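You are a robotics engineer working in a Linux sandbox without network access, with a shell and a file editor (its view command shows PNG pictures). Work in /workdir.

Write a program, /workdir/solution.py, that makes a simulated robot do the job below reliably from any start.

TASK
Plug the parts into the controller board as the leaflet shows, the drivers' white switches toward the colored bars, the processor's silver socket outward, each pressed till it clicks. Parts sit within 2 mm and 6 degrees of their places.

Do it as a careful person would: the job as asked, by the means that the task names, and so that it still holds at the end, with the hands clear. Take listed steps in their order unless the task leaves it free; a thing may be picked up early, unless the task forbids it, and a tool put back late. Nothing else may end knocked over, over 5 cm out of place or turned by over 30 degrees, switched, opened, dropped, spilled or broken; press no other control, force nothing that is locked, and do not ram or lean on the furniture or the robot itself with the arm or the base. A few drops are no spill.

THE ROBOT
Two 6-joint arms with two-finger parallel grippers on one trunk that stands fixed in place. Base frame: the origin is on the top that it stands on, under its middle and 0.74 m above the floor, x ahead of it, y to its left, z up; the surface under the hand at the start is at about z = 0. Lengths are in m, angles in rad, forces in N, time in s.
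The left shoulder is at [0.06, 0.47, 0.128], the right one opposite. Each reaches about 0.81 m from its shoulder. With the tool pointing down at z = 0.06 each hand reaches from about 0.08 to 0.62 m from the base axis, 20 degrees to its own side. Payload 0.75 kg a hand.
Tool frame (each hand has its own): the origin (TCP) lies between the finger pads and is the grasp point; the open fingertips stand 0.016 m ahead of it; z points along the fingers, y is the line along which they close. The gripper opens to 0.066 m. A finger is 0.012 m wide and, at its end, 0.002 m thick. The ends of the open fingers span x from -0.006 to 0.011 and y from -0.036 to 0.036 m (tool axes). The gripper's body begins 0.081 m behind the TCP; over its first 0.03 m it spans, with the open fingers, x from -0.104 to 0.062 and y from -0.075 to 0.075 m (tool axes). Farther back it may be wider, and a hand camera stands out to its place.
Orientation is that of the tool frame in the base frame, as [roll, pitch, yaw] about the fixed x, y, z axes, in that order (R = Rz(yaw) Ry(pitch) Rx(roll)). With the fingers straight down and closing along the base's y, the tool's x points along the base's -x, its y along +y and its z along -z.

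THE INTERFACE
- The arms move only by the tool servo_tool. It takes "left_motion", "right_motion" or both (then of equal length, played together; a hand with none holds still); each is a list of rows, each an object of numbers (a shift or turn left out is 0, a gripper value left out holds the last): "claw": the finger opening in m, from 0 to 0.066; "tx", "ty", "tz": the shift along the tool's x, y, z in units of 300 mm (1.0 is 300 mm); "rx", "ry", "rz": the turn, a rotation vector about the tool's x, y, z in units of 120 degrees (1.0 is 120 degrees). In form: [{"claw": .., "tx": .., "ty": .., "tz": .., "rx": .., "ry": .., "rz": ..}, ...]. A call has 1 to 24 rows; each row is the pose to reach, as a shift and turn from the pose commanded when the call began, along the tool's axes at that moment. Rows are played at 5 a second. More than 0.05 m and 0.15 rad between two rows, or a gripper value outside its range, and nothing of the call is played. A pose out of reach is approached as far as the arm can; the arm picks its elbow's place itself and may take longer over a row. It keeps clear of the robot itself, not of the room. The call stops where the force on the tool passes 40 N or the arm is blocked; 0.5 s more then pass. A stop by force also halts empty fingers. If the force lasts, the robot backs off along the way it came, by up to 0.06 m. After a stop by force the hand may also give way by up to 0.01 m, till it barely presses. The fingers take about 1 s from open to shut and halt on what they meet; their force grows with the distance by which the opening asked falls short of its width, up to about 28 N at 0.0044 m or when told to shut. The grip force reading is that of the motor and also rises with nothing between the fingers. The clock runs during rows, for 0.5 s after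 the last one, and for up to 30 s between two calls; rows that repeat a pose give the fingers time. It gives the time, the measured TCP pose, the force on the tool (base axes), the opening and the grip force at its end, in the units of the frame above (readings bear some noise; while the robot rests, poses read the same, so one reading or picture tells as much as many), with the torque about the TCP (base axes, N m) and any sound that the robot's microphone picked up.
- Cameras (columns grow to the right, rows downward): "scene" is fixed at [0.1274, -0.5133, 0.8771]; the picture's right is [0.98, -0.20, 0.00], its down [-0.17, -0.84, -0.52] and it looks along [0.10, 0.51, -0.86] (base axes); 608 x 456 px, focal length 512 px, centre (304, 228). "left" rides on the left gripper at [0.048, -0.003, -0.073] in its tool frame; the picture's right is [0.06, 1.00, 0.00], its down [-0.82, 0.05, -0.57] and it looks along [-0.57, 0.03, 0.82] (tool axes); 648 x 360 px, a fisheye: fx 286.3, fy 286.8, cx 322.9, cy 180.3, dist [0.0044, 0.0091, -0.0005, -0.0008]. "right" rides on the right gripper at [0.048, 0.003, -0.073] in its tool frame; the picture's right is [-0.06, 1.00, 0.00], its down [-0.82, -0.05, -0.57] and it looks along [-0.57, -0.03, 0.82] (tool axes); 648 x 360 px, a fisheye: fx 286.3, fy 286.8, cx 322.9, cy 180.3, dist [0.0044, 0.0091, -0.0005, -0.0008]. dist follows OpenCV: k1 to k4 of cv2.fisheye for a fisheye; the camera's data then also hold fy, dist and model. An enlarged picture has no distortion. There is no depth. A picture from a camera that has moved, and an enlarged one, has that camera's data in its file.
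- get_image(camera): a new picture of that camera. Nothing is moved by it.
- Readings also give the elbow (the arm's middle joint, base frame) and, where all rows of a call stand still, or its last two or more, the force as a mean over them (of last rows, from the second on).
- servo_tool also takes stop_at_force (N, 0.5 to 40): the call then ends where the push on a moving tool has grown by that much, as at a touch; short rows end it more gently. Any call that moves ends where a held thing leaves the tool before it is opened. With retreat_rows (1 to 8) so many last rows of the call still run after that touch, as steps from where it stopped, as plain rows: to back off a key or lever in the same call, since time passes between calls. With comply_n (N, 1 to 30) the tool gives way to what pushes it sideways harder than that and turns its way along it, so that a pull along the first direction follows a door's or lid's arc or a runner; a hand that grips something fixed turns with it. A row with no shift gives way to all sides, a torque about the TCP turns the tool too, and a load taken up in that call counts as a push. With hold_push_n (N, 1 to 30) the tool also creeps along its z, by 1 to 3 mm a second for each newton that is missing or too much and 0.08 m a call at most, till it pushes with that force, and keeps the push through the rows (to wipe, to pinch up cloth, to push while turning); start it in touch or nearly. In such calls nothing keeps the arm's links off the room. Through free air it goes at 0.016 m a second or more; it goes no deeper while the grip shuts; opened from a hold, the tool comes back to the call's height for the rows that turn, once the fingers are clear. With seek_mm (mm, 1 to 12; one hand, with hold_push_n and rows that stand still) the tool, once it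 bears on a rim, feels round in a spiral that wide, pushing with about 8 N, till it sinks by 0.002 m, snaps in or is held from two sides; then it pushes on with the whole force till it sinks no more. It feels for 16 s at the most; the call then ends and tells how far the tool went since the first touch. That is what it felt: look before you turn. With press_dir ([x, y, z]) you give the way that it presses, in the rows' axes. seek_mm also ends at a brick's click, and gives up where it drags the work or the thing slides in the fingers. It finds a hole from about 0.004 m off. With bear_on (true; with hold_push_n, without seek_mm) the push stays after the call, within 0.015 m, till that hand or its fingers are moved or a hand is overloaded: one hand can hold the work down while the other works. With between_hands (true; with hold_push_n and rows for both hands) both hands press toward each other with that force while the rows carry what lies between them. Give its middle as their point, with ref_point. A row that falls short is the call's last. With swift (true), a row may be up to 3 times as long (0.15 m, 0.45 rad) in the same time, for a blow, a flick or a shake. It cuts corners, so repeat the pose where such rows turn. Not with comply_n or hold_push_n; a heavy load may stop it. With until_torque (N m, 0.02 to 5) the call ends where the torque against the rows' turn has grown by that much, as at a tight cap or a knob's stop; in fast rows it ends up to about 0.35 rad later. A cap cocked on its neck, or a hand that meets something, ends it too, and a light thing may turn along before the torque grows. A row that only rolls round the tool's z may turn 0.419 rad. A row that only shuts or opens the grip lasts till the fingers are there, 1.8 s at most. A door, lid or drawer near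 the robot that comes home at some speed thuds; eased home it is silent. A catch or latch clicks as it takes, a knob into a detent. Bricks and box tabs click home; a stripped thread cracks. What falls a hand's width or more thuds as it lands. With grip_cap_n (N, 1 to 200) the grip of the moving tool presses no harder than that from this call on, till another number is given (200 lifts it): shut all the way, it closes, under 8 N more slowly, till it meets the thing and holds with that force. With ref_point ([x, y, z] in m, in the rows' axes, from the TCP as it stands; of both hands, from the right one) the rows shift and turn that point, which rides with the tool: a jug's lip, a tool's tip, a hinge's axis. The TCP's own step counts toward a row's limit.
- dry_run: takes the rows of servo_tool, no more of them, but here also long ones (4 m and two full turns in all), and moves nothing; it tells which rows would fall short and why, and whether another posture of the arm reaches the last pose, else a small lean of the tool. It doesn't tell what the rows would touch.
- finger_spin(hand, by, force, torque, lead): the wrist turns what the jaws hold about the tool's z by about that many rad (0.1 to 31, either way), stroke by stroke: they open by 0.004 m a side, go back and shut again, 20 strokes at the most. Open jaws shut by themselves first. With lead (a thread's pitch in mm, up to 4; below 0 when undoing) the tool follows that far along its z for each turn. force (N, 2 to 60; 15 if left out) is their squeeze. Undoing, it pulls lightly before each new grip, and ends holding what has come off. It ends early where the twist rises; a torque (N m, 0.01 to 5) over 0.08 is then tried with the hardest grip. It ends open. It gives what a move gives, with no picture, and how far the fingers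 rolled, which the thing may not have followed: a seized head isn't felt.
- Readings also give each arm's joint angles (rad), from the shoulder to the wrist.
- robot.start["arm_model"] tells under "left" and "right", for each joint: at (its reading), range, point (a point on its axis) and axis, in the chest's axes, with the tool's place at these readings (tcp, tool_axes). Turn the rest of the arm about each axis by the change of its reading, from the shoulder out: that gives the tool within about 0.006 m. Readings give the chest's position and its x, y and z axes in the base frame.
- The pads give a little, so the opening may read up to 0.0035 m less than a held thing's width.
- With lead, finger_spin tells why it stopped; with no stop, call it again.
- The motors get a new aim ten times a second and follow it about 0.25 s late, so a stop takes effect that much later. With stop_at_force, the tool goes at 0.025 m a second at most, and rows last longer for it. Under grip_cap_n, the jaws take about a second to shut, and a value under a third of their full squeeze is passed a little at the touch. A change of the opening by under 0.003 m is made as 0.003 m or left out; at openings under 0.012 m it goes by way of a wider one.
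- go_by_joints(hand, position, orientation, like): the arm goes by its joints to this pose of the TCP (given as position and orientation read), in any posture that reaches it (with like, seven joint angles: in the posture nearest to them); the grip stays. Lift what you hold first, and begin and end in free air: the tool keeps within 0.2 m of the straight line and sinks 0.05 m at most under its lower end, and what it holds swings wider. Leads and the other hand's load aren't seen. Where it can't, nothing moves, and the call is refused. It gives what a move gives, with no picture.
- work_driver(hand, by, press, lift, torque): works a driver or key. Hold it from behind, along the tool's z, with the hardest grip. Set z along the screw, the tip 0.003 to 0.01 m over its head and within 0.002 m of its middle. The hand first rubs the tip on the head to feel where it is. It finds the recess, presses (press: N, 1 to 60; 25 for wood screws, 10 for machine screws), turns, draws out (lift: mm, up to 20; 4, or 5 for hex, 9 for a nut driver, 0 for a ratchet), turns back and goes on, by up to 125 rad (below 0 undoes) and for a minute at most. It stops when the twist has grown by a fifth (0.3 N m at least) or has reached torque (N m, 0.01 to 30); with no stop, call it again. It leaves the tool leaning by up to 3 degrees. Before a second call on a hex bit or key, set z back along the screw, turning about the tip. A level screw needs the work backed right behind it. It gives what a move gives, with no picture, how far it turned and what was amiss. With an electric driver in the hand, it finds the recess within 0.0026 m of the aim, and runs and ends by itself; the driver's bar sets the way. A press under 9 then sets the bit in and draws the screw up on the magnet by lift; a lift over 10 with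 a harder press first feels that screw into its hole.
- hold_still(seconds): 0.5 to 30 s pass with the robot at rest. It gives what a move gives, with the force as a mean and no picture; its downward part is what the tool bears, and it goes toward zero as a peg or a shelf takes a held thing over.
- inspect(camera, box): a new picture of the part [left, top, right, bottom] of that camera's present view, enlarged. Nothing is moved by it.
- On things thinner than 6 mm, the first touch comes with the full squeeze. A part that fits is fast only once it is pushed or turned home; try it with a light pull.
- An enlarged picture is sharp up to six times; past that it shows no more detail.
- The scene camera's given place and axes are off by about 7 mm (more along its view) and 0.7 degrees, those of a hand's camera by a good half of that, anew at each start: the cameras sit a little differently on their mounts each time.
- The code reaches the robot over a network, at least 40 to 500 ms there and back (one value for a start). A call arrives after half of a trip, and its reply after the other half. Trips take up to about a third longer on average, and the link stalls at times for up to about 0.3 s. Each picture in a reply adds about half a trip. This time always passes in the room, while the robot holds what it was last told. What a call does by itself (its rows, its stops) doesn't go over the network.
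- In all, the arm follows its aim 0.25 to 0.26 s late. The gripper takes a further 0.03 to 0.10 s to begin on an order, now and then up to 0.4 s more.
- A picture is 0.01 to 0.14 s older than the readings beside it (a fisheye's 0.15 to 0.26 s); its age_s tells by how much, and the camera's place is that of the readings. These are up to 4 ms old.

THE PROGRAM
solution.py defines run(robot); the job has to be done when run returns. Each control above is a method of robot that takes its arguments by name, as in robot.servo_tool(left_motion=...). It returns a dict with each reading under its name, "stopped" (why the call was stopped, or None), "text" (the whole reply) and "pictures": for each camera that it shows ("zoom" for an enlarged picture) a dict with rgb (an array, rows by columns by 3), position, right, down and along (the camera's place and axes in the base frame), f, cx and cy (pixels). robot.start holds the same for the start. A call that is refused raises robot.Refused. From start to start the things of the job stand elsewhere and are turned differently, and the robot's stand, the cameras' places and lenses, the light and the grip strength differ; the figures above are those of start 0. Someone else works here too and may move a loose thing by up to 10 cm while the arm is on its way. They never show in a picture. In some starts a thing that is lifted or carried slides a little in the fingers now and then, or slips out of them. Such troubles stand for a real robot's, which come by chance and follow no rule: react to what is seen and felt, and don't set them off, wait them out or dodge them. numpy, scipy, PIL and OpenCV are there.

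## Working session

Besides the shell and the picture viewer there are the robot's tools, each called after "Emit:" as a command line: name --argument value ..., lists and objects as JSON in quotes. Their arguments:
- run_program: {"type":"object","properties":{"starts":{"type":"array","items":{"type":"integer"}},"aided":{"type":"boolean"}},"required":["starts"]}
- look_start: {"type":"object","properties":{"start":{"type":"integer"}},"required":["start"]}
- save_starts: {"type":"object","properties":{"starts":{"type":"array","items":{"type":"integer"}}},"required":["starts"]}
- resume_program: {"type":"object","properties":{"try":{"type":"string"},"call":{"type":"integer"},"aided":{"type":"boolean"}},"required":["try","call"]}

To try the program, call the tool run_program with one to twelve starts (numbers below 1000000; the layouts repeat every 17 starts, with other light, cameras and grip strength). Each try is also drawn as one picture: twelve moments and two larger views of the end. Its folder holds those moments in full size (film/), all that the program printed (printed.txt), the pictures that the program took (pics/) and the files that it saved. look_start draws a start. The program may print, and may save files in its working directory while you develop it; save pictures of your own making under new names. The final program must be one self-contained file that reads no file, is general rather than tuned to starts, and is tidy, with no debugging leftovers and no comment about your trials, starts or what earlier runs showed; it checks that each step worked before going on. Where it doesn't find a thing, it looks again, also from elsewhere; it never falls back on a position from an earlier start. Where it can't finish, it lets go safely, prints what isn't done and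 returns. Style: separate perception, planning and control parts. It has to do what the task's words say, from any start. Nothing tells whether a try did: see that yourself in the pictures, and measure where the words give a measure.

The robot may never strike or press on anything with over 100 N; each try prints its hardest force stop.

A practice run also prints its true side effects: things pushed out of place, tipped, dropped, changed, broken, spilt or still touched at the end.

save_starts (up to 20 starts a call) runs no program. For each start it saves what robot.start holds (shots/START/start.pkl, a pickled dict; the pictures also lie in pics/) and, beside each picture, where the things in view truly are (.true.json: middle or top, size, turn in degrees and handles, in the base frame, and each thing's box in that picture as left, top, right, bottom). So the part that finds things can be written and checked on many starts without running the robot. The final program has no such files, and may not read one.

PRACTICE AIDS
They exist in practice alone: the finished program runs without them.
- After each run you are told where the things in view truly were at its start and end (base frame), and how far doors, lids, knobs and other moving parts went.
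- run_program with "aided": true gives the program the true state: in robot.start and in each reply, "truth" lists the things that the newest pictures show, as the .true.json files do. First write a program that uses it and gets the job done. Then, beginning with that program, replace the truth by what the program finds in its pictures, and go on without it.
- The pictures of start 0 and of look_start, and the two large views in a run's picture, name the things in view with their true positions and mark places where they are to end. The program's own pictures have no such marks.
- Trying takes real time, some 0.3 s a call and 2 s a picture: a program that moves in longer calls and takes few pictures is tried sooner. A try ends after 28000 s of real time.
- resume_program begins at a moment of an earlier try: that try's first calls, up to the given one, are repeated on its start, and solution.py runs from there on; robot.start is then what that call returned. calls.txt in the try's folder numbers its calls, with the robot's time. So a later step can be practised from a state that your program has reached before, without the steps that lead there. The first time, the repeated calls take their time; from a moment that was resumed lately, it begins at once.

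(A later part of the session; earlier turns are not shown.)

```bash
cd /workdir && cat src/p_job.py src/m_arm.py exp/rec.py exp/main.py
```

```text
# ======================================================================================
# Control: the job
# ======================================================================================

def hand_pose(sign, x, y, z, yaw=0, lean_back=0):
    """A pose of the left hand (sign 1), or its mirror image for the right one (sign -1)."""
    return pose((x, sign * y, z), about_z(sign * yaw * DEG) @ about_y(lean_back * DEG) @ POINTING_DOWN)


PARKED = (0.3, 0.47, 0.22)
SURVEY = [(0.22, 0.22, 0.24, 0, 20), (0.18, 0.18, 0.24, 90, 20), (0.26, 0.3, 0.24, 90, -10), (0.42, 0.42, 0.24, 0, 0),
          (0.42, 0.26, 0.24, 0, -10), (0.34, 0.06, 0.24, 0, 0)]
FEELING = [(0, 0)] * 3 + [(radius * np.cos(angle), radius * np.sin(angle)) for radius in (0.6, 1.1)
                          for angle in np.array([0, 180, 90, 270, 45, 225, 135, 315]) * DEG]


class Job:
    def __init__(self, robot):
        self.link = Link(robot)
        self.eyes = Eyes(self.link)
        self.scene, self.calibration = self.eyes.scene, self.eyes.calibration
        self.planner = Planner(self.scene)
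        self.arms = {side: Arm(self.link, self.calibration, side) for side in SIDES}
        self.working = None

    # ---- getting about ----

    def go_straight(self, arm, *tools, claw=None, stride=0.03):
        arm.travel([self.calibration.angles_for(arm.side, tool) for tool in tools], claw, stride)

    def go_over(self, arm, tool, height, load=(), claw=None):
        """Lifts the hand clear and brings it round to a pose, with the fingertips at least this high."""
        points = np.vstack([finger_points(0.04), *load])
        lifted = [shifted(arm.tool, 0.02 * Z)] * int(apply(arm.tool, FINGERTIP)[2] < height - 0.02)
        lifted = [self.planner.raised(arm.side, step, 0) for step in lifted] + [self.planner.raised(arm.side, arm.tool, height)]
        way = [self.calibration.angles_for(arm.side, step) for step in lifted]
        way += self.planner.route(arm.side, way[-1], self.planner.raised(arm.side, tool, height), points)
        arm.travel(way + [self.calibration.angles_for(arm.side, self.planner.raised(arm.side, tool, 0))], claw)

    def take_arm(self, side):
        """Parks the other arm and gives this one."""
        if self.working not in (None, side):
            self.go_over(self.arms[self.working], hand_pose(SIDES[self.working], *PARKED), CARRY_HEIGHT)
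        self.working = side
        return self.arms[side]

    # ---- getting to know the table ----

    def survey(self):
        for side in SIDES:
            self.eyes.find_board(self.eyes.view_of(side, self.eyes.lenses[side]))
        for side, arm in self.arms.items():
            arm.anchor()
            self.go_straight(arm, hand_pose(SIDES[side], *PARKED), stride=0.04)
        views = []
        for side, arm in self.arms.items():
            for place in SURVEY:
                self.go_straight(arm, hand_pose(SIDES[side], *place), stride=0.04)
                views.append(self.eyes.wide(side))
                if self.scene.board is None:
                    self.eyes.find_board(views[-1])
                else:
                    self.eyes.see_board(views[-1])
            if self.scene.board is None:
                raise Mishap("the board was not found")
            x, y = np.clip(self.scene.board[:2, 3] * (1, SIDES[side]), (0.3, 0.04), (0.36, 0.1))
            for yaw, lean_back in ((-80, 0), (75, -15)):
                self.go_straight(arm, hand_pose(SIDES[side], x, y, 0.13, yaw, lean_back), stride=0.04)
                self.eyes.see_board(self.eyes.wide(side))
            self.go_straight(arm, hand_pose(SIDES[side], *PARKED), stride=0.04)
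        for view in views:
            self.scene.take_in(view)

    # ---- one move ----

    def pick(self, arm, move):
        """Takes up a part. Gives its pose in the tool, or None if it no longer lies as was planned for."""
        part, grip, planned = move.part, move.grip, move.part.pose
        hover = self.planner.raised(arm.side, planned @ grip.tool, max(0.045, apply(planned @ grip.tool, FINGERTIP)[2] + 0.03))
        self.go_over(arm, hover, CARRY_HEIGHT, claw=grip.opening)
        view = self.eyes.survey(arm.side)
        distance, angle = gap(planned, part.pose)
        if part not in self.scene.loose or distance > 0.012 or angle > 10 * DEG:
            return None
        if not HeightMap(self.scene, part).admits(shifted(part.pose @ grip.tool, MM * Z), grip.opening - 2 * MM):
            return None
        fit = fit_resting(view, part.kind, part.pose, self.scene.solids(without=part))
        lying = shifted(part.pose, (view.camera @ fit.pose)[:3, 3] - part.pose[:3, 3])
        goal = lying @ grip.tool
        note(what="pick", kind=part.kind.name, sup=fit.support, d=step_between(planned, view.camera @ fit.pose))
        self.go_straight(arm, self.planner.raised(arm.side, shifted(goal, 0.022 * Z), 0))
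        for height in (0.012, 0.004):
            arm.step(shifted(goal, height * Z))
            note(what="down", d=step_between(shifted(goal, height * Z), arm.tool))
        arm.settle(goal, 0.9 * MM, 3)
        note(what="atgrip", d=step_between(goal, arm.tool), bias=arm.bias * 1e3)
        if not arm.grasp(grip.width):
            raise Mishap(f"the {part.kind.name} was not gripped")
        self.scene.loose.remove(part)
        held = inverse(arm.tool) @ lying
        return shifted(held, -apply(held, apply(grip.tool, FINGERTIP))[1] * Y)

    def carry(self, arm, kind, held, placed):
        corners = apply(held, kind.shape.corners)
        hanging = apply(arm.tool, FINGERTIP)[2] - apply(arm.tool, corners)[:, 2].min()
        self.go_over(arm, placed @ inverse(held), CARRY_HEIGHT + hanging, [corners])

    def look_at_held(self, arm, kind, held, with_board):
        """The part's pose in the tool, and the board's pose as the same picture shows it."""
        view = self.eyes.close(arm.side, apply(arm.tool @ held, kind.shape.middle * (1, 1, 0.5)), kind.shape.radius + 0.022)
        part = self.eyes.see_held(view, kind, held)
        if part is None:
            raise Mishap(f"the {kind.name} does not show in the fingers")
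        board = self.eyes.see_board(view, [(kind.shape, view.camera @ part.pose)]) if with_board else None
        now = self.calibration.mounts[arm.side] @ part.pose
        note(what="held", sup=part.support, d=step_between(held, now), bsup=board.support if board else 0, width=arm.width,
             b=step_between(self.scene.board, view.camera @ board.pose) if board else np.zeros(6))
        return now, view.camera @ board.pose if board else self.scene.board

    def set_down(self, arm, move, held):
        kind = move.part.kind
        self.carry(arm, kind, held, shifted(move.goal, 0.016 * Z))
        held, _ = self.look_at_held(arm, kind, held, with_board=False)
        for height in (0.008, 0.003):
            arm.step(shifted(move.goal, height * Z) @ inverse(held))
        arm.step(shifted(move.goal, -0.0015 * Z) @ inverse(held), in_touch=True)
        note(what="setdown", d=step_between(move.goal, arm.tool @ held))
        arm.relax()
        self.scene.loose.append(Part(kind, levelled(arm.tool @ held, move.goal)))
        arm.open(move.grip.opening)

    def plug(self, arm, move, held):
        slot, kind = move.slot, move.slot.kind
        seat = min(seats(slot), key=lambda seat: gap(self.scene.board @ seat, move.goal)[1])
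        self.carry(arm, kind, held, shifted(move.goal, (kind.stroke + 0.014) * Z))
        held, board = self.look_at_held(arm, kind, held, with_board=True)

        def tool_at(height, offset=(0, 0)):
            return board @ shifted(seat, np.r_[offset, kind.stroke / MM + height] * MM) @ inverse(held)

        def error(what=None):
            miss = step_between(seat, inverse(board) @ arm.tool @ held)
            if what:
                note(what=what, d=miss - np.r_[0, 0, kind.stroke, 0, 0, 0], f=np.array(self.link.readings[f"{arm.side}_force"]))
            return miss

        for height in (9, 6):
            arm.step(tool_at(height))
            error(f"h{height}")
        for number, offset in enumerate(FEELING):
            if number:
                arm.step(tool_at(7, offset))
                error("up")
            arm.step(tool_at(4, offset))
            error("h4")
            if number % 4 == 0:
                held, board = self.look_at_held(arm, kind, held, with_board=True)
            for height in (2.6, 1.8, 1.2, 0.8):
                arm.step(tool_at(height, offset))
                if np.linalg.norm(error(f"h{height}")[:2] - np.array(offset) * MM) < 0.3 * MM and height < 2:
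                    break
            arm.step(tool_at(-2.5, offset), in_touch=True)
            if error("touch")[2] < kind.stroke - 1.3 * MM:
                break
        else:
            raise Mishap(f"the {kind.name} did not find {slot.name}")
        clicks = self.link.clicks
        arm.step(tool_at(-kind.stroke / MM + 1, error()[:2] / MM), in_touch=True)
        error("sink")
        for force in (4, 8, 12, 16, 20, 24, 28):
            miss = error()
            tool = tool_at((miss[2] - kind.stroke) / MM, miss[:2] / MM)
            arm.push(tool, apply(tool, FINGERTIP), -force * Z)
            error(f"push{force}")
            if self.link.clicks > clicks or (force >= 8 and error()[2] > kind.stroke - 2.5 * MM):
                break
        arm.relax()
        error("relax")
        arm.open(move.grip.opening)
        self.scene.placed[slot] = seat
        if self.link.clicks > clicks:
            self.scene.clicked.add(slot)
        self.go_straight(arm, self.planner.raised(arm.side, shifted(arm.tool, 0.022 * Z), 0), stride=0.012)
        view = self.eyes.close(arm.side, apply(move.goal, kind.shape.middle), kind.shape.radius + 0.025)
        fit = fit_pose(view.picture, kind.shape, inverse(view.camera) @ self.scene.board @ seat, 14, stiffness(0.003, 0.08), view.occluders())
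        board = self.eyes.see_board(view)
        note(what="seated", sup=fit.support, click=slot in self.scene.clicked, pecks=number + 1,
             d=step_between(seat, inverse(board.pose) @ fit.pose) if board else np.zeros(6))

    def do(self):
        self.survey()
        note(what="survey", n=len(self.scene.loose))
        for slots in LEAFLET_STEPS:
            for _ in range(2 * len(slots) + 3):
                open_slots = [slot for slot in slots if slot not in self.scene.placed]
                move = self.planner.next_move(open_slots) if open_slots else None
                if move is None:
                    break
                TAG[0] = move.slot.name if move.slot else "table"
                arm = self.take_arm(move.side)
                note(what="MOVE", kind=move.part.kind.name, side=move.side, at=move.part.middle * 1e3, w=move.grip.width * 1e3,
                     tilt=tilt_of(move.goal @ move.grip.tool, -1) / DEG)
                try:
                    held = self.pick(arm, move)
                    if held is not None:
                        (self.plug if move.slot else self.set_down)(arm, move, held)
                except Mishap as mishap:
                    print(TAG[0], mishap)
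                    note(what="MISHAP", text=str(mishap))
                    arm.relax()
                    arm.open(move.grip.opening)
                    arm.anchor()
                    if move.slot:
                        self.scene.placed[move.slot] = move.slot.seat()
        self.take_arm(None) if False else self.go_over(self.arms[self.working], hand_pose(SIDES[self.working], *PARKED), CARRY_HEIGHT)
        print("not clicked:", [slot.name for slots in LEAFLET_STEPS for slot in slots if slot not in self.scene.clicked])


# ======================================================================================
# Control: the arms
# ======================================================================================

class Mishap(Exception):
    """A step did not work out."""


class Dropped(Mishap):
    """The fingers have lost what they held."""


class Link:
    """The robot's controls, with the newest readings and a count of the clicks heard."""

    def __init__(self, robot):
        self.robot, self.readings, self.clicks = robot, robot.start, 0

    def call(self, name, **arguments):
        reply = getattr(self.robot, name)(**arguments)
        if "left_position" in reply:
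            self.readings = reply
        self.clicks += any(sound in str(reply.get("heard")) for sound in ("snap", "click"))
        return reply

    def tool_reading(self, side):
        rotation = Rotation.from_euler("xyz", self.readings[f"{side}_orientation"]).as_matrix()
        return pose(self.readings[f"{side}_position"], rotation)


class Arm:
    """Brings a tool to true poses. The joints are springs with friction, so the command has to lead them."""

    SPRING = np.array([50, 320, 280, 37, 37, 20])
    FRICTION = np.array([4, 10, 5, 1.5, 1.5, 8]) * 1e-3
    LEARNING = np.array([0.7, 0.7, 0.5, 0.5, 0.4, 0.7])
    STILL = np.array([0.3, 0.2, 1.5, 2, 2, 3]) * 1e-3
    SAG_WEIGHT = 8.0

    def __init__(self, link, calibration, side):
        self.link, self.calibration, self.side = link, calibration, side
        self.chain = calibration.chains[side]
        self.bias = np.zeros(6)
        self.held_width = None
        self.command = link.tool_reading(side)

    @property
    def width(self):
        return self.link.readings[f"{self.side}_width"]

    @property
    def angles(self):
        return self.chain.angles(self.link.tool_reading(self.side))

    @property
    def tool(self):
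        return self.calibration.tool(self.side, self.angles)

    def anchor(self):
        """Commands the present pose outright, since rows count from a command that cannot be read."""
        readings = self.link.readings
        self.command = self.link.tool_reading(self.side)
        self.link.call("go_by_joints", hand=self.side, position=list(readings[f"{self.side}_position"]),
                       orientation=list(readings[f"{self.side}_orientation"]), like=list(readings[f"{self.side}_joint angles"]))

    def _play(self, poses, claw=None):
        for first in range(0, len(poses), 24):
            rows = []
            for goal in poses[first:first + 24]:
                step = inverse(self.command) @ goal
                values = np.r_[step[:3, 3] / 0.3, turn_vector(step[:3, :3]) / (120 * DEG)]
                rows.append(dict(zip(("tx", "ty", "tz", "rx", "ry", "rz"), values.tolist())))
                if claw is not None:
                    rows[-1]["claw"] = float(claw)
            stopped = self.link.call("servo_tool", **{f"{self.side}_motion": rows})["stopped"]
            self.command = self.link.tool_reading(self.side) if stopped else goal
            if self.held_width and self.width < max(self.held_width - 0.0045, 0.001):
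                raise Dropped("the part slipped out of the fingers")
            if stopped:
                raise Mishap(f"the {self.side} arm was stopped: {stopped}")

    def _run_through(self, aims, stride, rest, claw=None):
        """Plays straight lines in the joints from the command through these angles, then rests for some rows."""
        poses, start = [], self.chain.angles(self.command)
        for end in aims:
            line = [self.chain.forward(angles) for angles in np.linspace(start, end, 9)]
            length = max(max(distance, angle / 3) for distance, angle in map(gap, line, line[1:]))
            poses += [self.chain.forward(angles) for angles in np.linspace(start, end, int(8 * length / stride) + 2)[1:]]
            start = end
        self._play(poses + poses[-1:] * rest, claw)

    def _aim(self, angles, way):
        """The command under which the joints come to rest at these angles, each moving in its given way."""
        sag = self.SAG_WEIGHT * self.chain.jacobian(angles)[2] * (0, 1, 1, 0, 0, 0) / self.SPRING
        return np.clip(angles + sag + self.bias + way * self.FRICTION, self.chain.LOW - 0.02, self.chain.HIGH + 0.02)

    def travel(self, waypoints, claw=None, stride=0.03):
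        """A long move through joint angles, which ends within a few millimetres."""
        way = np.sign(waypoints[-1] - ([self.angles] + waypoints)[-2])
        self._run_through([self._aim(angles, 0) for angles in waypoints[:-1]] + [self._aim(waypoints[-1], way)], stride, 3, claw)

    def step(self, tool, in_touch=False):
        """A short move. What it misses by in free air is learnt for the next one."""
        goal = self.calibration.angles_for(self.side, tool)
        way = np.sign(goal - self.angles) * (np.abs(goal - self.angles) > self.STILL)
        self._run_through([np.where(way, self._aim(goal, way), self.chain.angles(self.command))], 0.006, 3)
        if not in_touch:
            self.bias = np.clip(self.bias + self.LEARNING * np.abs(way) * np.clip(goal - self.angles, -0.015, 0.015), -0.03, 0.03)

    def settle(self, tool, tolerance, tries=5):
        for _ in range(tries):
            self.step(tool)
            if gap(self.tool, tool)[0] < tolerance:
                return True
        return False

    def push(self, tool, point, force):
        """Leans on the joints' springs so that, at this pose, a point on the tool exerts a force."""
        goal = self.calibration.angles_for(self.side, tool)
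        slopes = carried(self.chain.jacobian(goal + self.calibration.offsets[self.side]), point - tool[:3, 3])
        lead = slopes[:3].T @ force / self.SPRING
        self._run_through([self._aim(goal, np.clip(lead / self.FRICTION, -1, 1)) + lead], 0.002, 2)

    def relax(self):
        self._run_through([self._aim(self.angles, 0)], 0.004, 2)

    def grasp(self, width):
        """Shuts the fingers. Tells whether they hold something of this width."""
        self._play([self.command] * 4, 0.0)
        self.held_width = width if -0.0036 < self.width - width < 0.002 else None
        return self.held_width is not None

    def open(self, opening):
        self.held_width = None
        self._play([self.command] * 3, opening)

# ---- development recorder (not part of the final program) ----
import pickle, time
np.set_printoptions(precision=4,suppress=True,linewidth=200)
LOG=[];TAG=[None]
def _rec(name,kw,r):
    e={k:v for k,v in r.items() if k!='pictures'}
    e['pics']={k:{a:(b if a!='rgb' else cv2.imencode('.png',b)[1]) for a,b in p.items()} for k,p in r.get('pictures',{}).items()}
    e.update(call=name,kw=kw,n=len(LOG),tag=TAG[0]);LOG.append(e)
_call=Link.call
def _logged(self,name,**kw):
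    if not LOG: _rec('start',{},self.robot.start)
    r=_call(self,name,**kw);_rec(name,kw,r);return r
Link.call=_logged
def note(**kw): LOG[-1].setdefault('notes',[]).append(kw)
def save_log(): pickle.dump(LOG,open('log.pkl','wb'))
def run(robot):
    try: Job(robot).do()
    finally: save_log()
```

```bash
cd /workdir && cat src/h_chain.py src/i_room.py src/j_plan.py
```

```text
# ======================================================================================
# Planning: the arm's kinematics
# ======================================================================================

POINTING_DOWN = np.diag([-1.0, 1, -1])


class Chain:
    """An arm by its angles: azimuth, upper arm's rise, elbow's bend, forearm roll, wrist pitch, hand roll."""

    FLANGE = np.array([[0, 0, 1.0], [0, 1, 0], [-1, 0, 0]])
    LOW = np.array([-2.9, 0.2, 0.2, -1.7, 0.25, -2.98])
    HIGH = np.array([2.9, 2.6, 2.8, 1.7, 2.14, 2.98])

    def __init__(self, model, chest):
        points = np.array(model["point"]) + chest
        self.shoulder = points[1]
        self.upper = np.linalg.norm(points[3] - points[1])
        self.fore = np.linalg.norm(points[5] - points[3])
        self.hand = np.linalg.norm(np.array(model["tcp"]) + chest - points[5])

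    def forward(self, angles):
        upper = about_z(angles[0]) @ about_y(-angles[1])
        fore = upper @ about_y(angles[2])
        hand = fore @ about_x(angles[3]) @ about_y(angles[4]) @ about_x(angles[5])
        tip = self.shoulder + self.upper * upper[:, 0] + self.fore * fore[:, 0] + self.hand * hand[:, 0]
        return pose(tip, hand @ self.FLANGE)

    def angles(self, tool):
        """The angles for a pose. Beyond the arm's reach the elbow's bend comes out below zero."""
        wrist = tool[:3, 3] - self.hand * tool[:3, 2] - self.shoulder
        span = np.linalg.norm(wrist)
        cosine = (span ** 2 - self.upper ** 2 - self.fore ** 2) / (2 * self.upper * self.fore)
        bend = np.arccos(max(cosine, -1)) if cosine <= 1 else -np.arccosh(cosine)
        rise = np.arcsin(wrist[2] / span) + np.arctan2(self.fore * np.sin(bend), self.upper + self.fore * np.cos(bend))
        hand = (about_z(heading(wrist)) @ about_y(bend - rise)).T @ tool[:3, :3] @ self.FLANGE.T
        return np.array([heading(wrist), rise, bend, np.arctan2(hand[1, 0], -hand[2, 0]),
                         np.arccos(np.clip(hand[0, 0], -1, 1)), np.arctan2(hand[0, 1], hand[0, 2])])

    def room(self, angles):
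        """How far the joint nearest to a limit is from it."""
        return min(np.min(angles - self.LOW), np.min(self.HIGH - angles))

    def jacobian(self, angles):
        here = self.forward(angles)
        return np.stack([step_between(here, self.forward(angles + step)) for step in np.eye(6) * 1e-5], axis=1) / 1e-5


# ======================================================================================
# Planning: room for the hand, and ways to hold the parts
# ======================================================================================

def lattice(*ranges):
    """Points about 16 mm apart that fill a box, which is given by its ranges in mm."""
    axes = [np.linspace(low, high, int(np.ceil((high - low) / 16)) + 1) for low, high in ranges]
    return np.array(list(itertools.product(*axes))) * MM


HAND_BODY = np.vstack([lattice((-104, -55), (-25, 25), (-137, -97)), lattice((40, 62), (-18, 18), (-95, -76)),
                       lattice((-30, 30), (-75, 75), (-110, -80)), lattice((-35, 35), (-35, 35), (-235, -125))[::2],
                       lattice((-18, 30), (-40, 40), (-40, -40)), lattice((-30, 25), (-48, 48), (-55, -55))])


@lru_cache(maxsize=None)
def finger_points(opening):
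    sections = [finger_section(opening, side, back * MM) for side in (-1, 1) for back in (0, 2, 4, 7, 10, 14, 19, 25, 32, 40)]
    return np.vstack([np.linspace(section[a], section[b], 5) for section in sections for a, b in ((0, 1), (2, 3))])


class HeightMap:
    """How high things stand at each spot of the table."""

    CELL = Ground.CELL / 2
    LEAFLET_SLOPE = 1.55

    def __init__(self, scene, without=None):
        self.origin = scene.ground.grid[0, 0, :2] - self.CELL / 2
        self.heights = np.kron(self._furniture(scene), np.ones((2, 2), np.float32))
        for chain in scene.calibration.chains.values():
            self._post(chain.shoulder, 0.125, 0.02)
            self._post(chain.shoulder, 0.065, 0.4)
        self._post(np.zeros(3), 0.055, 0.05)
        self._post(np.zeros(3), 0.035, 1.0)
        self._stamp(PLAIN_BOARD, scene.board)
        for shape, placed in scene.placed_solids() + [part.solid for part in scene.loose if part is not without]:
            self._stamp(shape, placed)
        self.snug = cv2.dilate(self.heights, np.ones((3, 3), np.uint8))
        self.roomy = cv2.dilate(self.heights, cv2.getStructuringElement(cv2.MORPH_ELLIPSE, (15, 15))) + 6 * MM

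    def _furniture(self, scene):
        """Small unknown things count as low. Large ones rise away from the robot, as the leaning leaflet does."""
        ground = scene.ground
        flat = ground.grid[..., :2]
        taken = ~ground.bare & (ground.seen | (flat[..., 0] > 0.25))
        on_board = np.abs(apply(inverse(scene.board), ground.grid))
        taken &= (on_board[..., 0] > 0.155) | (on_board[..., 1] > 0.1)
        known = ([(np.zeros(3), 0.075)] + [(chain.shoulder, 0.15) for chain in scene.calibration.chains.values()]
                 + [(part.middle, part.kind.shape.radius + 0.006) for part in scene.loose])
        for middle, radius in known:
            taken &= np.linalg.norm(flat - middle[:2], axis=-1) > radius
        square = np.ones((3, 3), np.uint8)
        taken = cv2.morphologyEx(cv2.morphologyEx(np.uint8(taken), cv2.MORPH_CLOSE, square), cv2.MORPH_OPEN, square)
        _, labels, stats, _ = cv2.connectedComponentsWithStats(taken)
        large = (stats[labels, cv2.CC_STAT_AREA] * Ground.CELL ** 2 > 0.01) & (taken > 0)
        depth = np.cumsum(large, axis=1) * Ground.CELL * large
        return np.float32(np.clip(self.LEAFLET_SLOPE * depth, 0.02, 0.27) * (large | (taken > 0) & ground.seen))

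    def _cells(self, points):
        return (points[..., :2] - self.origin) / self.CELL

    def _fill(self, outline, height):
        cells = self._cells(outline)
        low = np.clip(np.floor(cells.min(axis=0)).astype(int), 0, len(self.heights) - 1)
        high = np.maximum(np.ceil(cells.max(axis=0)).astype(int), low) + 1
        window = self.heights[low[1]:high[1], low[0]:high[0]]
        layer = np.zeros_like(window)
        cv2.fillConvexPoly(layer, cv2.convexHull(np.int32(np.round((cells - low) * 16))), float(height), shift=4)
        np.maximum(window, layer, out=window)

    def _post(self, middle, radius, height):
        angles = np.arange(24) * 15 * DEG
        self._fill(middle[:2] + radius * np.c_[np.cos(angles), np.sin(angles)], height)

    def _stamp(self, shape, placed):
        for corners in apply(placed, shape.corners).reshape(-1, 8, 3):
            self._fill(corners, corners[:, 2].max())

    def clearance(self, points, layer):
        across, down = np.clip(np.round(self._cells(points)).astype(int), 0, len(layer) - 1).T
        return np.min(points[:, 2] - layer[down, across])

    def admits(self, tool, opening):
        """Whether the hand has room at this pose, and so all the way straight down to it."""
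        return (self.clearance(apply(tool, finger_points(opening)), self.snug) > 0
                and self.clearance(apply(tool, HAND_BODY), self.roomy) > 0)


@dataclass(frozen=True, eq=False)
class Grip:
    tool: np.ndarray          # the tool's pose in the part's frame
    width: float
    cost: float
    central: bool             # whether a push from this grip goes through the middle of the pins

    @property
    def opening(self):
        return self.width + 11 * MM


def handles(kind):
    """Pairs of faces to pinch: the closing axis, the width, the spot (mm), and how much less it is liked."""
    if kind is BLOCK:
        return [(Y, 13.9, (0, 0, 13.5), 0), (X, 21, (0, 0, 13.5), 0.05)]
    if kind in (BLUE_DRIVER, GOLD_DRIVER):
        return [(X, 18.1, (0, 1.5, 15), 0), (Y, 21, (0, 4.5, 17), 0.7), (X, 24, (0, 0, 9.3), 2), (Y, 32, (0, 0, 9.3), 2)]
    if kind is PROCESSOR:
        return [(Y, 15.9, (-16.5, 0, 15.5), 0), (X, 21, (-20.55, 0, 16), 1), (Y, 19.7, (0, 0, 9.3), 2)]
    if kind is RELAY:
        return [(X, 25.9, (0, 0, 24), 0), (Y, 25.8, (0, 0, 24), 0)]
    return [(X, 18, (0, 0, 11), 0), (Y, 4.6, (0, 0, 12), 0.5)]


@lru_cache(maxsize=None)
def grips_for(kind):
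    """All grips, from every side, in which the fingers touch the part at their tips alone."""
    grips = []
    for (axis, width, spot, cost), angle, sign in itertools.product(handles(kind), range(0, 360, 10), (1, -1)):
        approach = turn(axis, angle * DEG) @ -Z
        rotation = np.c_[np.cross(sign * axis, approach), sign * axis, approach]
        central = np.hypot(*spot[:2]) < 5
        for short in (0, 3.2) if width == 18 else (0,):
            tool = pose((np.array(spot) - short * approach) * MM - rotation @ FINGERTIP, rotation)
            if not kind.shape.holds(apply(shifted(tool, MM * approach), finger_points((width + 1.5) * MM))):
                grips.append(Grip(tool, width * MM, cost + 0.1 * short, central))
    return grips


# ======================================================================================
# Planning: which part goes where, by which hand, and along which way
# ======================================================================================

CARRY_HEIGHT = 0.06
SIDES = {"left": 1, "right": -1}


@dataclass(eq=False)
class Move:
    cost: float
    part: Part
    side: str
    grip: Grip
    goal: np.ndarray          # where the part is to be, in the room
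    slot: Slot = None         # None: it is set down on the table, to be taken up again in a better way


def tilt_of(placed, upright=1):
    return np.arccos(np.clip(upright * placed[2, 2], -1, 1))


def tilt_cost(tool):
    return (tilt_of(tool, -1) / (20 * DEG)) ** 2


def seats(slot):
    return [slot.seat() @ pose(rotation=about_z(yaw)) for yaw in (0, np.pi)[:1 + slot.kind.symmetric]]


class Planner:
    SET_DOWN_COST = 3.0

    def __init__(self, scene):
        self.scene, self.calibration = scene, scene.calibration

    def room(self, side, tool):
        """How far the arm is from its limits at a pose. The arm also has to stay off its own base and the post."""
        chain = self.calibration.chains[side]
        wrist, shoulder = (tool[:3, 3] - chain.hand * tool[:3, 2])[:2], chain.shoulder[:2]
        reach = wrist - shoulder
        nearest = shoulder + reach * np.clip(-shoulder @ reach / (reach @ reach), 0, 1)
        if np.linalg.norm(reach) < 0.14 or np.linalg.norm(nearest) < 0.085:
            return -1.0
        return chain.room(self.calibration.angles_for(side, tool))

    def strain(self, side, tool):
        """The cost of working at a pose, coming down on it from above."""
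        room = min(self.room(side, tool), self.room(side, shifted(tool, 0.025 * Z)))
        return tilt_cost(tool) + 0.12 / (room + 0.05) if room > 0.06 else np.inf

    def holds(self, kind, placed, heights, among=None):
        """The cost of each (side, grip) with which a hand can hold a part that is at this pose."""
        costs = {}
        for grip, sides in among.items() if among is not None else ((grip, SIDES) for grip in grips_for(kind)):
            tool = placed @ grip.tool
            if tilt_of(tool, -1) < 62 * DEG:
                strains = {(side, grip): self.strain(side, tool) for side in sides}
                if min(strains.values()) < np.inf and heights.admits(tool, grip.opening):
                    costs.update((hold, cost + grip.cost / 2) for hold, cost in strains.items() if cost < np.inf)
        return costs

    def plugging_holds(self, kind, seat, heights):
        """As `holds`, but a camera that would see the board at a flat angle counts against a hold."""
        def slant(side, grip):
            sight = (seat @ grip.tool)[:3, :3] @ unit(FINGERTIP - self.calibration.mounts[side][:3, 3])
            return np.arccos(-sight[2])
        return {hold: cost + (slant(*hold) / (50 * DEG)) ** 4 for hold, cost in self.holds(kind, seat, heights).items()}

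    def next_move(self, slots, shunned=()):
        """The best first move toward filling one of these slots, or None."""
        heights = HeightMap(self.scene)
        parts = [part for part in self.scene.loose if any(slot.kind is part.kind for slot in slots)]
        sources = {part: {hold: cost + 3 * shunned.count((part.kind, *hold)) + 2 * (part.support == 0) for hold, cost
                          in self.holds(part.kind, part.pose, HeightMap(self.scene, part)).items()} for part in parts}
        goals = [(slot, self.scene.board @ seat, self.plugging_holds(slot.kind, self.scene.board @ seat, heights))
                 for slot in slots for seat in seats(slot)]
        moves = [Move(source[hold] + cost, part, *hold, goal, slot) for part, source in sources.items()
                 for slot, goal, ends in goals if slot.kind is part.kind for hold, cost in ends.items() if hold in source]
        best = min(moves, key=lambda move: move.cost, default=None)
        for part in sorted(parts, key=lambda part: min(sources[part].values(), default=np.inf)):
            ends = {}
            for hold, cost in (entry for slot, _, costs in goals if slot.kind is part.kind for entry in costs.items()):
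                ends[hold] = min(cost, ends.get(hold, np.inf))
            least = self.SET_DOWN_COST + min(sources[part].values(), default=np.inf) + min(ends.values(), default=np.inf)
            if least < (best.cost if best else np.inf):
                best = min(filter(None, [best, self._by_way_of_table(part, sources[part], ends)]),
                           key=lambda move: move.cost, default=None)
                if best:
                    break
        return best

    def _by_way_of_table(self, part, starts, ends):
        """The best move that sets a part down so that it can then be plugged in, or at least lies more upright."""
        kind, heights = part.kind, HeightMap(self.scene, part)
        rests = [kind.usual_rest] + (kind.rests if gap_in_tilt(part.pose, kind.usual_rest) > 100 * DEG else [])
        rests = [rest @ pose(rotation=about_z(yaw)) for rest in rests
                 for yaw in (0, np.pi)[:1 + (kind.symmetric and abs(rest[2, 2]) < 0.99)]]
        spots, moves = self.free_spots(part, heights), []
        for rest in rests:
            first, second = by_grip(starts, rest), by_grip(ends, rest)
            for spot, yaw in itertools.product(spots, range(0, 360, 30)):
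                placed = pose(rotation=about_z(yaw * DEG)) @ rest
                placed = shifted(placed, (spot - apply(placed, kind.shape.middle)) * (1, 1, 0))
                there = self.holds(kind, placed, heights, first)
                if there:
                    hold = min(there, key=lambda hold: starts[hold] + there[hold])
                    onward = min((cost + ends[hold] for hold, cost in self.holds(kind, placed, heights, second).items()),
                                 default=30 + 10 * gap_in_tilt(placed, kind.usual_rest))
                    moves.append(Move(self.SET_DOWN_COST + starts[hold] + there[hold] + onward, part, *hold, placed))
        return min(moves, key=lambda move: move.cost, default=None)

    def free_spots(self, part, heights, count=5):
        """Bare spots with room around them, spread out, and within easy reach of both hands where that can be."""
        grid = self.scene.ground.grid
        free = cv2.distanceTransform(np.uint8(heights.heights[::2, ::2] == 0), cv2.DIST_L2, 3) * Ground.CELL
        reaches = [np.linalg.norm((grid - chain.shoulder)[..., :2], axis=-1) for chain in self.calibration.chains.values()]
        merit = np.minimum(free, 0.06) - np.maximum(*reaches)
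        merit[(free < part.kind.shape.radius + 0.016) | (grid[..., 0] < 0.1) | ~self.scene.ground.bare] = -np.inf
        chosen = []
        while len(chosen) < count and merit.max() > -np.inf:
            chosen.append(grid.reshape(-1, 3)[merit.argmax()])
            merit[np.linalg.norm(grid - chosen[-1], axis=-1) < 0.04 * len(chosen)] = -np.inf
        return chosen

    def raised(self, side, tool, height):
        """The pose with the fingertips lifted to a height, drawn toward the shoulder as far as the reach needs."""
        tool = shifted(tool, max(0, height - apply(tool, FINGERTIP)[2]) * Z)
        inward = unit((self.calibration.chains[side].shoulder - tool[:3, 3]) * (1, 1, 0))
        options = [shifted(tool, inward * pull) for pull in np.arange(0, 0.08, 0.004)]
        return next((option for option in options if self.room(side, option) > 0.05), tool)

    def route(self, side, start, goal, load):
        """Joint angles to pass through between two raised poses, with these points (tool's frame) kept in the clear."""
        chain, heights = self.calibration.chains[side], HeightMap(self.scene)
        points = np.vstack([HAND_BODY, load])
        end = self.calibration.angles_for(side, goal)

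        def drawn_in(angles, radius, height):
            middle = chain.angles(pose(chain.shoulder * (1, 1, 0) + (radius, 0, height), POINTING_DOWN))
            return np.r_[angles[0], middle[1:5], angles[5]]

        def clearance(way):
            return min(heights.clearance(apply(self.calibration.tool(side, angles), points), heights.roomy)
                       for a, b in zip([start] + way, way) for angles in np.linspace(a, b, 24))

        ways = [[end]] + [[drawn_in(angles, radius, height) for angles in via] + [end]
                          for radius, height in ((0.46, 0.12), (0.36, 0.16), (0.3, 0.22))
                          for via in ([(start + end) / 2], [start], [end], [start, end])]
        enough = min(0.004, clearance([start]), heights.clearance(apply(goal, points), heights.roomy)) - 0.001
        return next((way for way in ways if clearance(way) > enough), None) or max(ways, key=clearance)

    def viewpoints(self, point, distance):
        """Poses, each with its side, from which a hand's camera sees a point clear of the fingers. The easiest first."""
        heights, options = HeightMap(self.scene), []
        for (side, chain), lean, yaw in itertools.product(self.calibration.chains.items(), (0, 15, 30), range(0, 360, 45)):
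            rotation = about_z(heading(point - chain.shoulder)) @ about_y(-lean * DEG) @ about_z(yaw * DEG) @ POINTING_DOWN
            offset = self.calibration.mounts[side][:3, 3] + distance * unit(np.array([-0.2, 0, 1]))
            tool = pose(point - rotation @ offset, rotation)
            cost = self.strain(side, tool)
            if cost < np.inf and heights.admits(shifted(tool, -0.02 * Z), 0.066):
                options.append((cost, side, tool))
        return [(side, tool) for _, side, tool in sorted(options, key=lambda option: option[0])]


def gap_in_tilt(placed, rest):
    """By how much a part has to be tipped to get from one way of lying to another."""
    return np.arccos(np.clip(placed[2, :3] @ rest[2, :3], -1, 1))


def by_grip(holds, rest):
    """The sides of the holds that best suit a part in this way of lying, listed under their grips."""
    costs = {hold: cost + tilt_cost(rest @ hold[1].tool) for hold, cost in holds.items()}
    sides = {}
    for side, grip in sorted(costs, key=costs.get)[:30]:
        sides.setdefault(grip, []).append(side)
    return sides
```

```bash
cd /workdir && cat src/b_shape.py src/c_models.py
```

```text
# ======================================================================================
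# Models: things made of coloured boxes
# ======================================================================================

COLOURS = {
    "table": (125, 170, 210), "green": (45, 175, 95), "pcb": (35, 85, 50), "black": (42, 42, 45),
    "white": (205, 205, 210), "steel": (150, 148, 145), "brass": (125, 100, 50), "blue": (8, 60, 160),
    "gold": (190, 135, 30), "red": (185, 35, 42), "yellow": (215, 190, 35), "sky": (55, 120, 220),
    "sand": (205, 165, 70), "plate": (185, 185, 195), "copper": (200, 165, 115),
}


def box(colour, x, y, z, size_x, size_y, bevel=0.0, disc=False):
    """A box in mm: the middle of its footprint, its range of heights and its footprint's size.

    A box that is flat along one axis is a print on a face."""
    return ((x - size_x / 2, y - size_y / 2, z[0]), (x + size_x / 2, y + size_y / 2, z[-1]), colour, bevel, disc)


def row(count, pitch):
    return (np.arange(count) - (count - 1) / 2) * pitch


class Shape:
    """Boxes along the axes of one frame, with points sampled on their edges."""

    def __init__(self, boxes, spacing=0.8):
        self.boxes = boxes
        self.low = np.array([b[0] for b in boxes], float) * MM
        self.high = np.array([b[1] for b in boxes], float) * MM
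        self.colour = np.array([COLOURS[b[2]] for b in boxes], float)
        self.bevel = np.array([b[3] for b in boxes]) * MM
        self.disc = np.array([b[4] for b in boxes])
        self.solid = (self.high - self.low).min(axis=1) > 0
        self.corners = np.array([c for i in np.flatnonzero(self.solid)
                                 for c in itertools.product(*zip(self.low[i], self.high[i]))])
        self.middle = (self.corners.min(axis=0) + self.corners.max(axis=0)) / 2
        self.radius = np.linalg.norm(self.corners - self.middle, axis=1).max()
        samples = [(i, *edge) for i in range(len(boxes)) for edge in self._edges(i, spacing * MM)]
        self.owner = np.concatenate([np.full(len(share), i) for i, share, _ in samples])
        self.share = np.concatenate([share for _, share, _ in samples])
        self.tangent = np.concatenate([np.broadcast_to(tangent, share.shape) for _, share, tangent in samples])
        self.points = self.low[self.owner] + self.share * (self.high - self.low)[self.owner]

    def _edges(self, index, spacing):
        """Each edge's samples as shares of the box's size, with the edge's direction."""
        size = self.high[index] - self.low[index]
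        if self.disc[index]:
            angle = np.linspace(0, 2 * np.pi, max(8, int(np.pi * size[0] / spacing)), endpoint=False)
            cos, sin, one = np.cos(angle), np.sin(angle), np.ones_like(angle)
            yield np.c_[(1 + cos) / 2, (1 + sin) / 2, one], np.c_[-sin, cos, 0 * one]
            return
        for axis in np.flatnonzero(size > 0.9 * MM):
            stride = spacing * max(1.0, size[axis] / (40 * spacing))
            count = max(1, int(round(size[axis] / stride)) - 1)
            others = [k for k in range(3) if k != axis]
            for ends in itertools.product(*[(0, 1) if size[k] > 0 else (0,) for k in others]):
                share = np.empty((count, 3))
                share[:, axis] = np.arange(1, count + 1) / (count + 1)
                share[:, others] = ends
                yield share, np.eye(3)[axis]

    def cast(self, origin, rays, prints=False):
        """For each ray: how far along it the first box lies, which box (-1: none) and which face axis."""
        rays = np.where(np.abs(rays) < 1e-9, 1e-9, rays)
        reach = np.full(len(rays), np.inf)
        which = np.full(len(rays), -1)
        face = np.zeros(len(rays), int)
        ray_x, ray_y, ray_z = 1 / rays.T
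        for i in np.flatnonzero(self.solid | prints):
            pad = 0 if self.solid[i] else 0.02 * MM * (1 + i / len(self.solid))
            low, high = self.low[i] - pad - origin, self.high[i] + pad - origin
            ends = [(low[k] * r, high[k] * r) for k, r in enumerate((ray_x, ray_y, ray_z))]
            entry = [np.minimum(a, b) for a, b in ends]
            near = np.maximum(np.maximum(entry[0], entry[1]), entry[2])
            far = np.minimum(np.minimum(np.maximum(*ends[0]), np.maximum(*ends[1])), np.maximum(*ends[2]))
            hit = np.flatnonzero((near <= far) & (near > 0) & (near < reach))
            if self.disc[i]:
                radial = (near[hit, None] * rays[hit] - (low + high) / 2)[:, :2]
                hit = hit[np.linalg.norm(radial, axis=1) < (high[0] - low[0]) / 2]
            reach[hit], which[hit] = near[hit], i
            face[hit] = np.argmax([e[hit] for e in entry], axis=0)
        return reach, which, face

    def holds(self, points):
        return np.any(np.all((points[:, None] > self.low) & (points[:, None] < self.high), axis=2))

    def outline_points(self, eye):
        """The edge samples, moved onto the rounded edges as they show from this eye point."""
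        outward = np.where((self.share == 0) | (self.share == 1), 2 * self.share - 1, 0)
        across = unit(np.cross(self.tangent, self.points - eye))
        across *= np.where(np.sum(across * outward, axis=1) < 0, -1, 1)[:, None]
        is_outline = np.all(across * outward >= -1e-9, axis=1)
        normal = np.where(is_outline[:, None], across, unit(outward))
        return self.points + self.bevel[self.owner, None] * (normal - outward)


class Wedges:
    """Dark tapered bars, each given by the corners of its two ends. Only their outline counts as an edge."""

    def __init__(self, bars, sampled=1.0):
        self.planes = [ConvexHull(np.vstack(bar)).equations for bar in bars]
        self.solid = np.ones(len(bars), bool)
        self.colour = np.full((len(bars), 3), 30.0)
        lines = []
        for i, (tip, base) in enumerate(bars):
            for k in range(4):
                lines += [(i, tip[k], tip[k - 1], 10), (i, tip[k], tip[k] + sampled * (base[k] - tip[k]), 40)]
        self.owner = np.concatenate([np.full(count, i) for i, _, _, count in lines])
        self.points = np.concatenate([np.linspace(a, b, count + 2)[1:-1] for _, a, b, count in lines])
        self.tangent = np.concatenate([np.tile(unit(b - a), (count, 1)) for _, a, b, count in lines])

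    def cast(self, origin, rays, prints=False):
        reach, which = np.full(len(rays), np.inf), np.full(len(rays), -1)
        for i, planes in enumerate(self.planes):
            slope = rays @ planes[:, :3].T
            along = -(planes[:, :3] @ origin + planes[:, 3]) / np.where(slope == 0, 1e-12, slope)
            near, far = np.where(slope < 0, along, -np.inf).max(axis=1), np.where(slope < 0, np.inf, along).min(axis=1)
            hit = (near <= far) & (near > 0) & (near < reach)
            reach[hit], which[hit] = near[hit], i
        return reach, which, np.zeros(len(rays), int)

    def outline_points(self, eye):
        return self.points


def pin_rows(count, half_gap, along_x):
    """Two header strips with their pins, under a small circuit board."""
    boxes = []
    for side in (-half_gap, half_gap):
        parts = [("black", 0, (6, 8.5), 2.54 * count, 2.5)] + [("brass", at, (0, 6), 0.8, 0.8) for at in row(count, 2.54)]
        for colour, at, z, length, width in parts:
            boxes.append(box(colour, at, side, z, length, width) if along_x else box(colour, side, at, z, width, length))
    return boxes


def block_boxes():
    boxes = [box("green", 0, 0, (7.8, 21.7), 21, 13.9, 0.8), box("green", 0, 0, (0, 7.8), 18.9, 9.8, 0.6)]
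    for x in row(4, 5.08):
        boxes += [box("steel", x, 0, (21.7,), 3.7, 3.7, disc=True), box("black", x, 0, (21.7,), 0.66, 3)]
        boxes += [box("black", x, y, (11.3, 16.4), 3.4, 0) for y in (-6.95, 6.95)]
    return boxes


def driver_boxes(colour, top):
    return ([box("black", 0, 0, (8.5, 10.1), 24, 32), box(colour, 0, 4.5, (10.1, 12.7), 18.1, 21),
             box("white", 0, -12.05, (10.1, 14.1), 12.1, 6.05, 0.4)]
            + [box(colour, x, 4.5, (12.7, top), 1.5, 21) for x in row(6, 3.32)]
            + [box("black", x, -12.05, (14.1,), 1.65, 1.65) for x in row(3, 3.5)] + pin_rows(10, 10.16, False))


def processor_boxes():
    return [box("red", 0, 0, (8.5, 10.1), 62, 19.7), box("steel", -20.55, 0, (10.1, 23.5), 21, 15.9, 0.4),
            box("black", 4, 0, (10.1, 11.3), 12, 12), box("black", 18.5, 0, (10.1, 10.9), 5.7, 5.7),
            box("white", 26, 0, (10.1, 12.2), 4.1, 4.1)] + pin_rows(22, 7.62, True)


def relay_boxes():
    return ([box("black", 0, 0, (10.1, 35.9), 25.9, 25.8, 1.0), box("white", 0, 0, (35.9,), 18.3, 8.2)]
            + [box("steel", x, y, (0, 10.1), 0.8, 6.4) for x in (-8, 8) for y in (-6, 6)])


def fuse_boxes(colour):
    return ([box(colour, 0, 0, (6.6, 16.9), 18, 4.6, 0.6), box(colour, 0, 0, (16.9, 19.1), 19.1, 5.2, 0.6)]
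            + [box("steel", x, 0, (0, 6.6), 5.3, 0.7) for x in (-4.7, 4.7)])


PCB_TOP = 11.6
COLUMNS = row(6, 42)


def board_boxes(contacts=True):
    """The board's frame: x from J1 to J6, y toward the motor sockets, z up from the table."""
    level = (PCB_TOP,)
    boxes = [box("plate", 0, 0, (0, 2), 294, 184), box("pcb", 0, 0, (PCB_TOP - 1.6, PCB_TOP), 269.8, 159.8)]
    boxes += [box("white", x, y, (PCB_TOP + 1.2,), 5.6, 5.6, disc=True) for x in (-129, 0, 129) for y in (-74, 74)]

    def socket(x, y, size, height, holes, hole_size):
        boxes.append(box("black", x, y, (PCB_TOP, PCB_TOP + height), *size))
        if contacts:
            boxes.extend(box("brass", x + a, y + b, (PCB_TOP + height,), *hole_size) for a, b in holes)

    for number, x in enumerate(COLUMNS):
        boxes += [box("sky" if number < 3 else "sand", x, -13, level, 24.15, 4.15),
                  box("white", x, 8, (PCB_TOP + 5.3,), 6.5, 6.5, disc=True)]
        for side in (-1, 1):
            wall = (PCB_TOP, PCB_TOP + 9)
            boxes += [box("green", x, 58 + side * 6.47, wall, 24.2, 2.3), box("green", x + side * 10.95, 58, wall, 2.3, 15.24)]
            socket(x + side * 10.16, 8, (5.6, 28.2), 8.5, [(0, b) for b in row(10, 2.54)], (1.8, 1.8))
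    for side in (-1, 1):
        socket(-80, -48 + side * 7.62, (58.7, 5.6), 8.5, [(a, 0) for a in row(22, 2.54)], (1.8, 1.8))
        socket(100 + side * 8, -48, (5.6, 23), 11, [(0, -6), (0, 6)], (2, 7.5))
    for x, colour in ((0, "red"), (44, "yellow")):
        socket(x, -48, (19.2, 5.6), 9, [(-4.7, 0), (4.7, 0)], (6.4, 2))
        boxes.append(box(colour, x, -57, level, 20.15, 5.15))
    return boxes


BOARD = Shape(board_boxes(), spacing=1.5)
PLAIN_BOARD = Shape(board_boxes(contacts=False), spacing=3)

FINGERTIP = np.array([3.5, 0, 16]) * MM


def finger_section(opening, side, back):
    """The corners of a finger's cross-section, this far behind its tip, in the tool's frame."""
    low_x, high_x = -1.5 * MM - 0.373 * back, 8.56 * MM + 0.188 * back
    inner, outer = opening / 2 - 0.12 * MM + 0.103 * back, opening / 2 + 1.33 * MM + 0.456 * back
    return np.array([(x, side * y, FINGERTIP[2] - back)
                     for x, y in ((low_x, inner), (high_x, inner), (high_x, outer), (low_x, outer))])


def fingers(opening, length=0.04):
    """Both fingers. They toe in, so it is their tips that hold a thing."""
    return Wedges([[finger_section(opening, side, back) for back in (0, length)] for side in (-1, 1)], sampled=0.85)


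def resting_poses(shape, symmetric):
    """The ways in which a thing can lie on a table, the steadiest first."""
    weights = np.prod(shape.high - shape.low, axis=1)
    centre = weights @ (shape.low + shape.high) / 2 / weights.sum()
    rests = []
    for *normal, offset in np.unique(ConvexHull(shape.corners).equations.round(5), axis=0):
        rotation = Rotation.align_vectors([-Z], [normal])[0].as_matrix()
        rest = pose(-offset * Z, rotation)
        corners, middle = apply(rest, shape.corners), apply(rest, centre)
        sole = cv2.convexHull(np.float32(corners[corners[:, 2] < 0.02 * MM, :2] / MM))
        steadiness = cv2.pointPolygonTest(sole, tuple(middle[:2] / MM), True) * MM / middle[2]
        twins = [np.array(normal), np.array(normal) * ((-1, -1, 1) if symmetric else 1)]
        if steadiness > 0.12 and all(-other[2, :3] @ twin < 0.99 for _, other in rests for twin in twins):
            rests.append((steadiness, rest))
    return [rest for _, rest in sorted(rests, key=lambda entry: -entry[0])]


class Kind:
    """A sort of part. Its frame has z up from the tips of its pins, and x and y as on the board."""

    def __init__(self, name, boxes, colour, symmetric, mouth, stroke):
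        self.name, self.shape, self.colour = name, Shape(boxes, 0.5 if "fuse" in name else 0.8), colour
        self.symmetric = symmetric        # whether it also fits its socket turned by half a turn
        self.mouth = mouth * MM           # the socket's height over the circuit board
        self.stroke = stroke * MM         # how far the part goes into the socket
        self.rests = resting_poses(self.shape, symmetric)
        self.usual_rest = self.rests[0] if "fuse" in name else np.eye(4)


BLOCK = Kind("terminal block", block_boxes(), "green", True, 9, 7.8)
BLUE_DRIVER = Kind("blue driver", driver_boxes("blue", 27.1), "blue", False, 8.5, 6)
GOLD_DRIVER = Kind("gold driver", driver_boxes("gold", 22.1), "gold", False, 8.5, 6)
PROCESSOR = Kind("processor", processor_boxes(), "red", False, 8.5, 6)
RED_FUSE = Kind("red fuse", fuse_boxes("red"), "red", True, 9, 6.6)
YELLOW_FUSE = Kind("yellow fuse", fuse_boxes("yellow"), "yellow", True, 9, 6.6)
RELAY = Kind("relay", relay_boxes(), "black", True, 11, 10.1)
KINDS = [BLOCK, BLUE_DRIVER, GOLD_DRIVER, PROCESSOR, RED_FUSE, YELLOW_FUSE, RELAY]


@dataclass(frozen=True, eq=False)
class Slot:
    name: str
    kind: Kind
    x: float
    y: float

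    def seat(self, height=0.0):
        """The part's pose on the board, this far above being home."""
        return pose((self.x * MM, self.y * MM, PCB_TOP * MM + self.kind.mouth - self.kind.stroke + height))


LEAFLET_STEPS = [
    [Slot(f"MOTOR {n + 1}", BLOCK, x, 58) for n, x in enumerate(COLUMNS)],
    [Slot(f"J{n + 1}", BLUE_DRIVER, COLUMNS[n], 8) for n in range(3)],
    [Slot(f"J{n + 1}", GOLD_DRIVER, COLUMNS[n], 8) for n in range(3, 6)],
    [Slot("the processor's socket", PROCESSOR, -80, -48)],
    [Slot("10 A", RED_FUSE, 0, -48), Slot("20 A", YELLOW_FUSE, 44, -48)],
    [Slot("the relay's socket", RELAY, 100, -48)],
]
```

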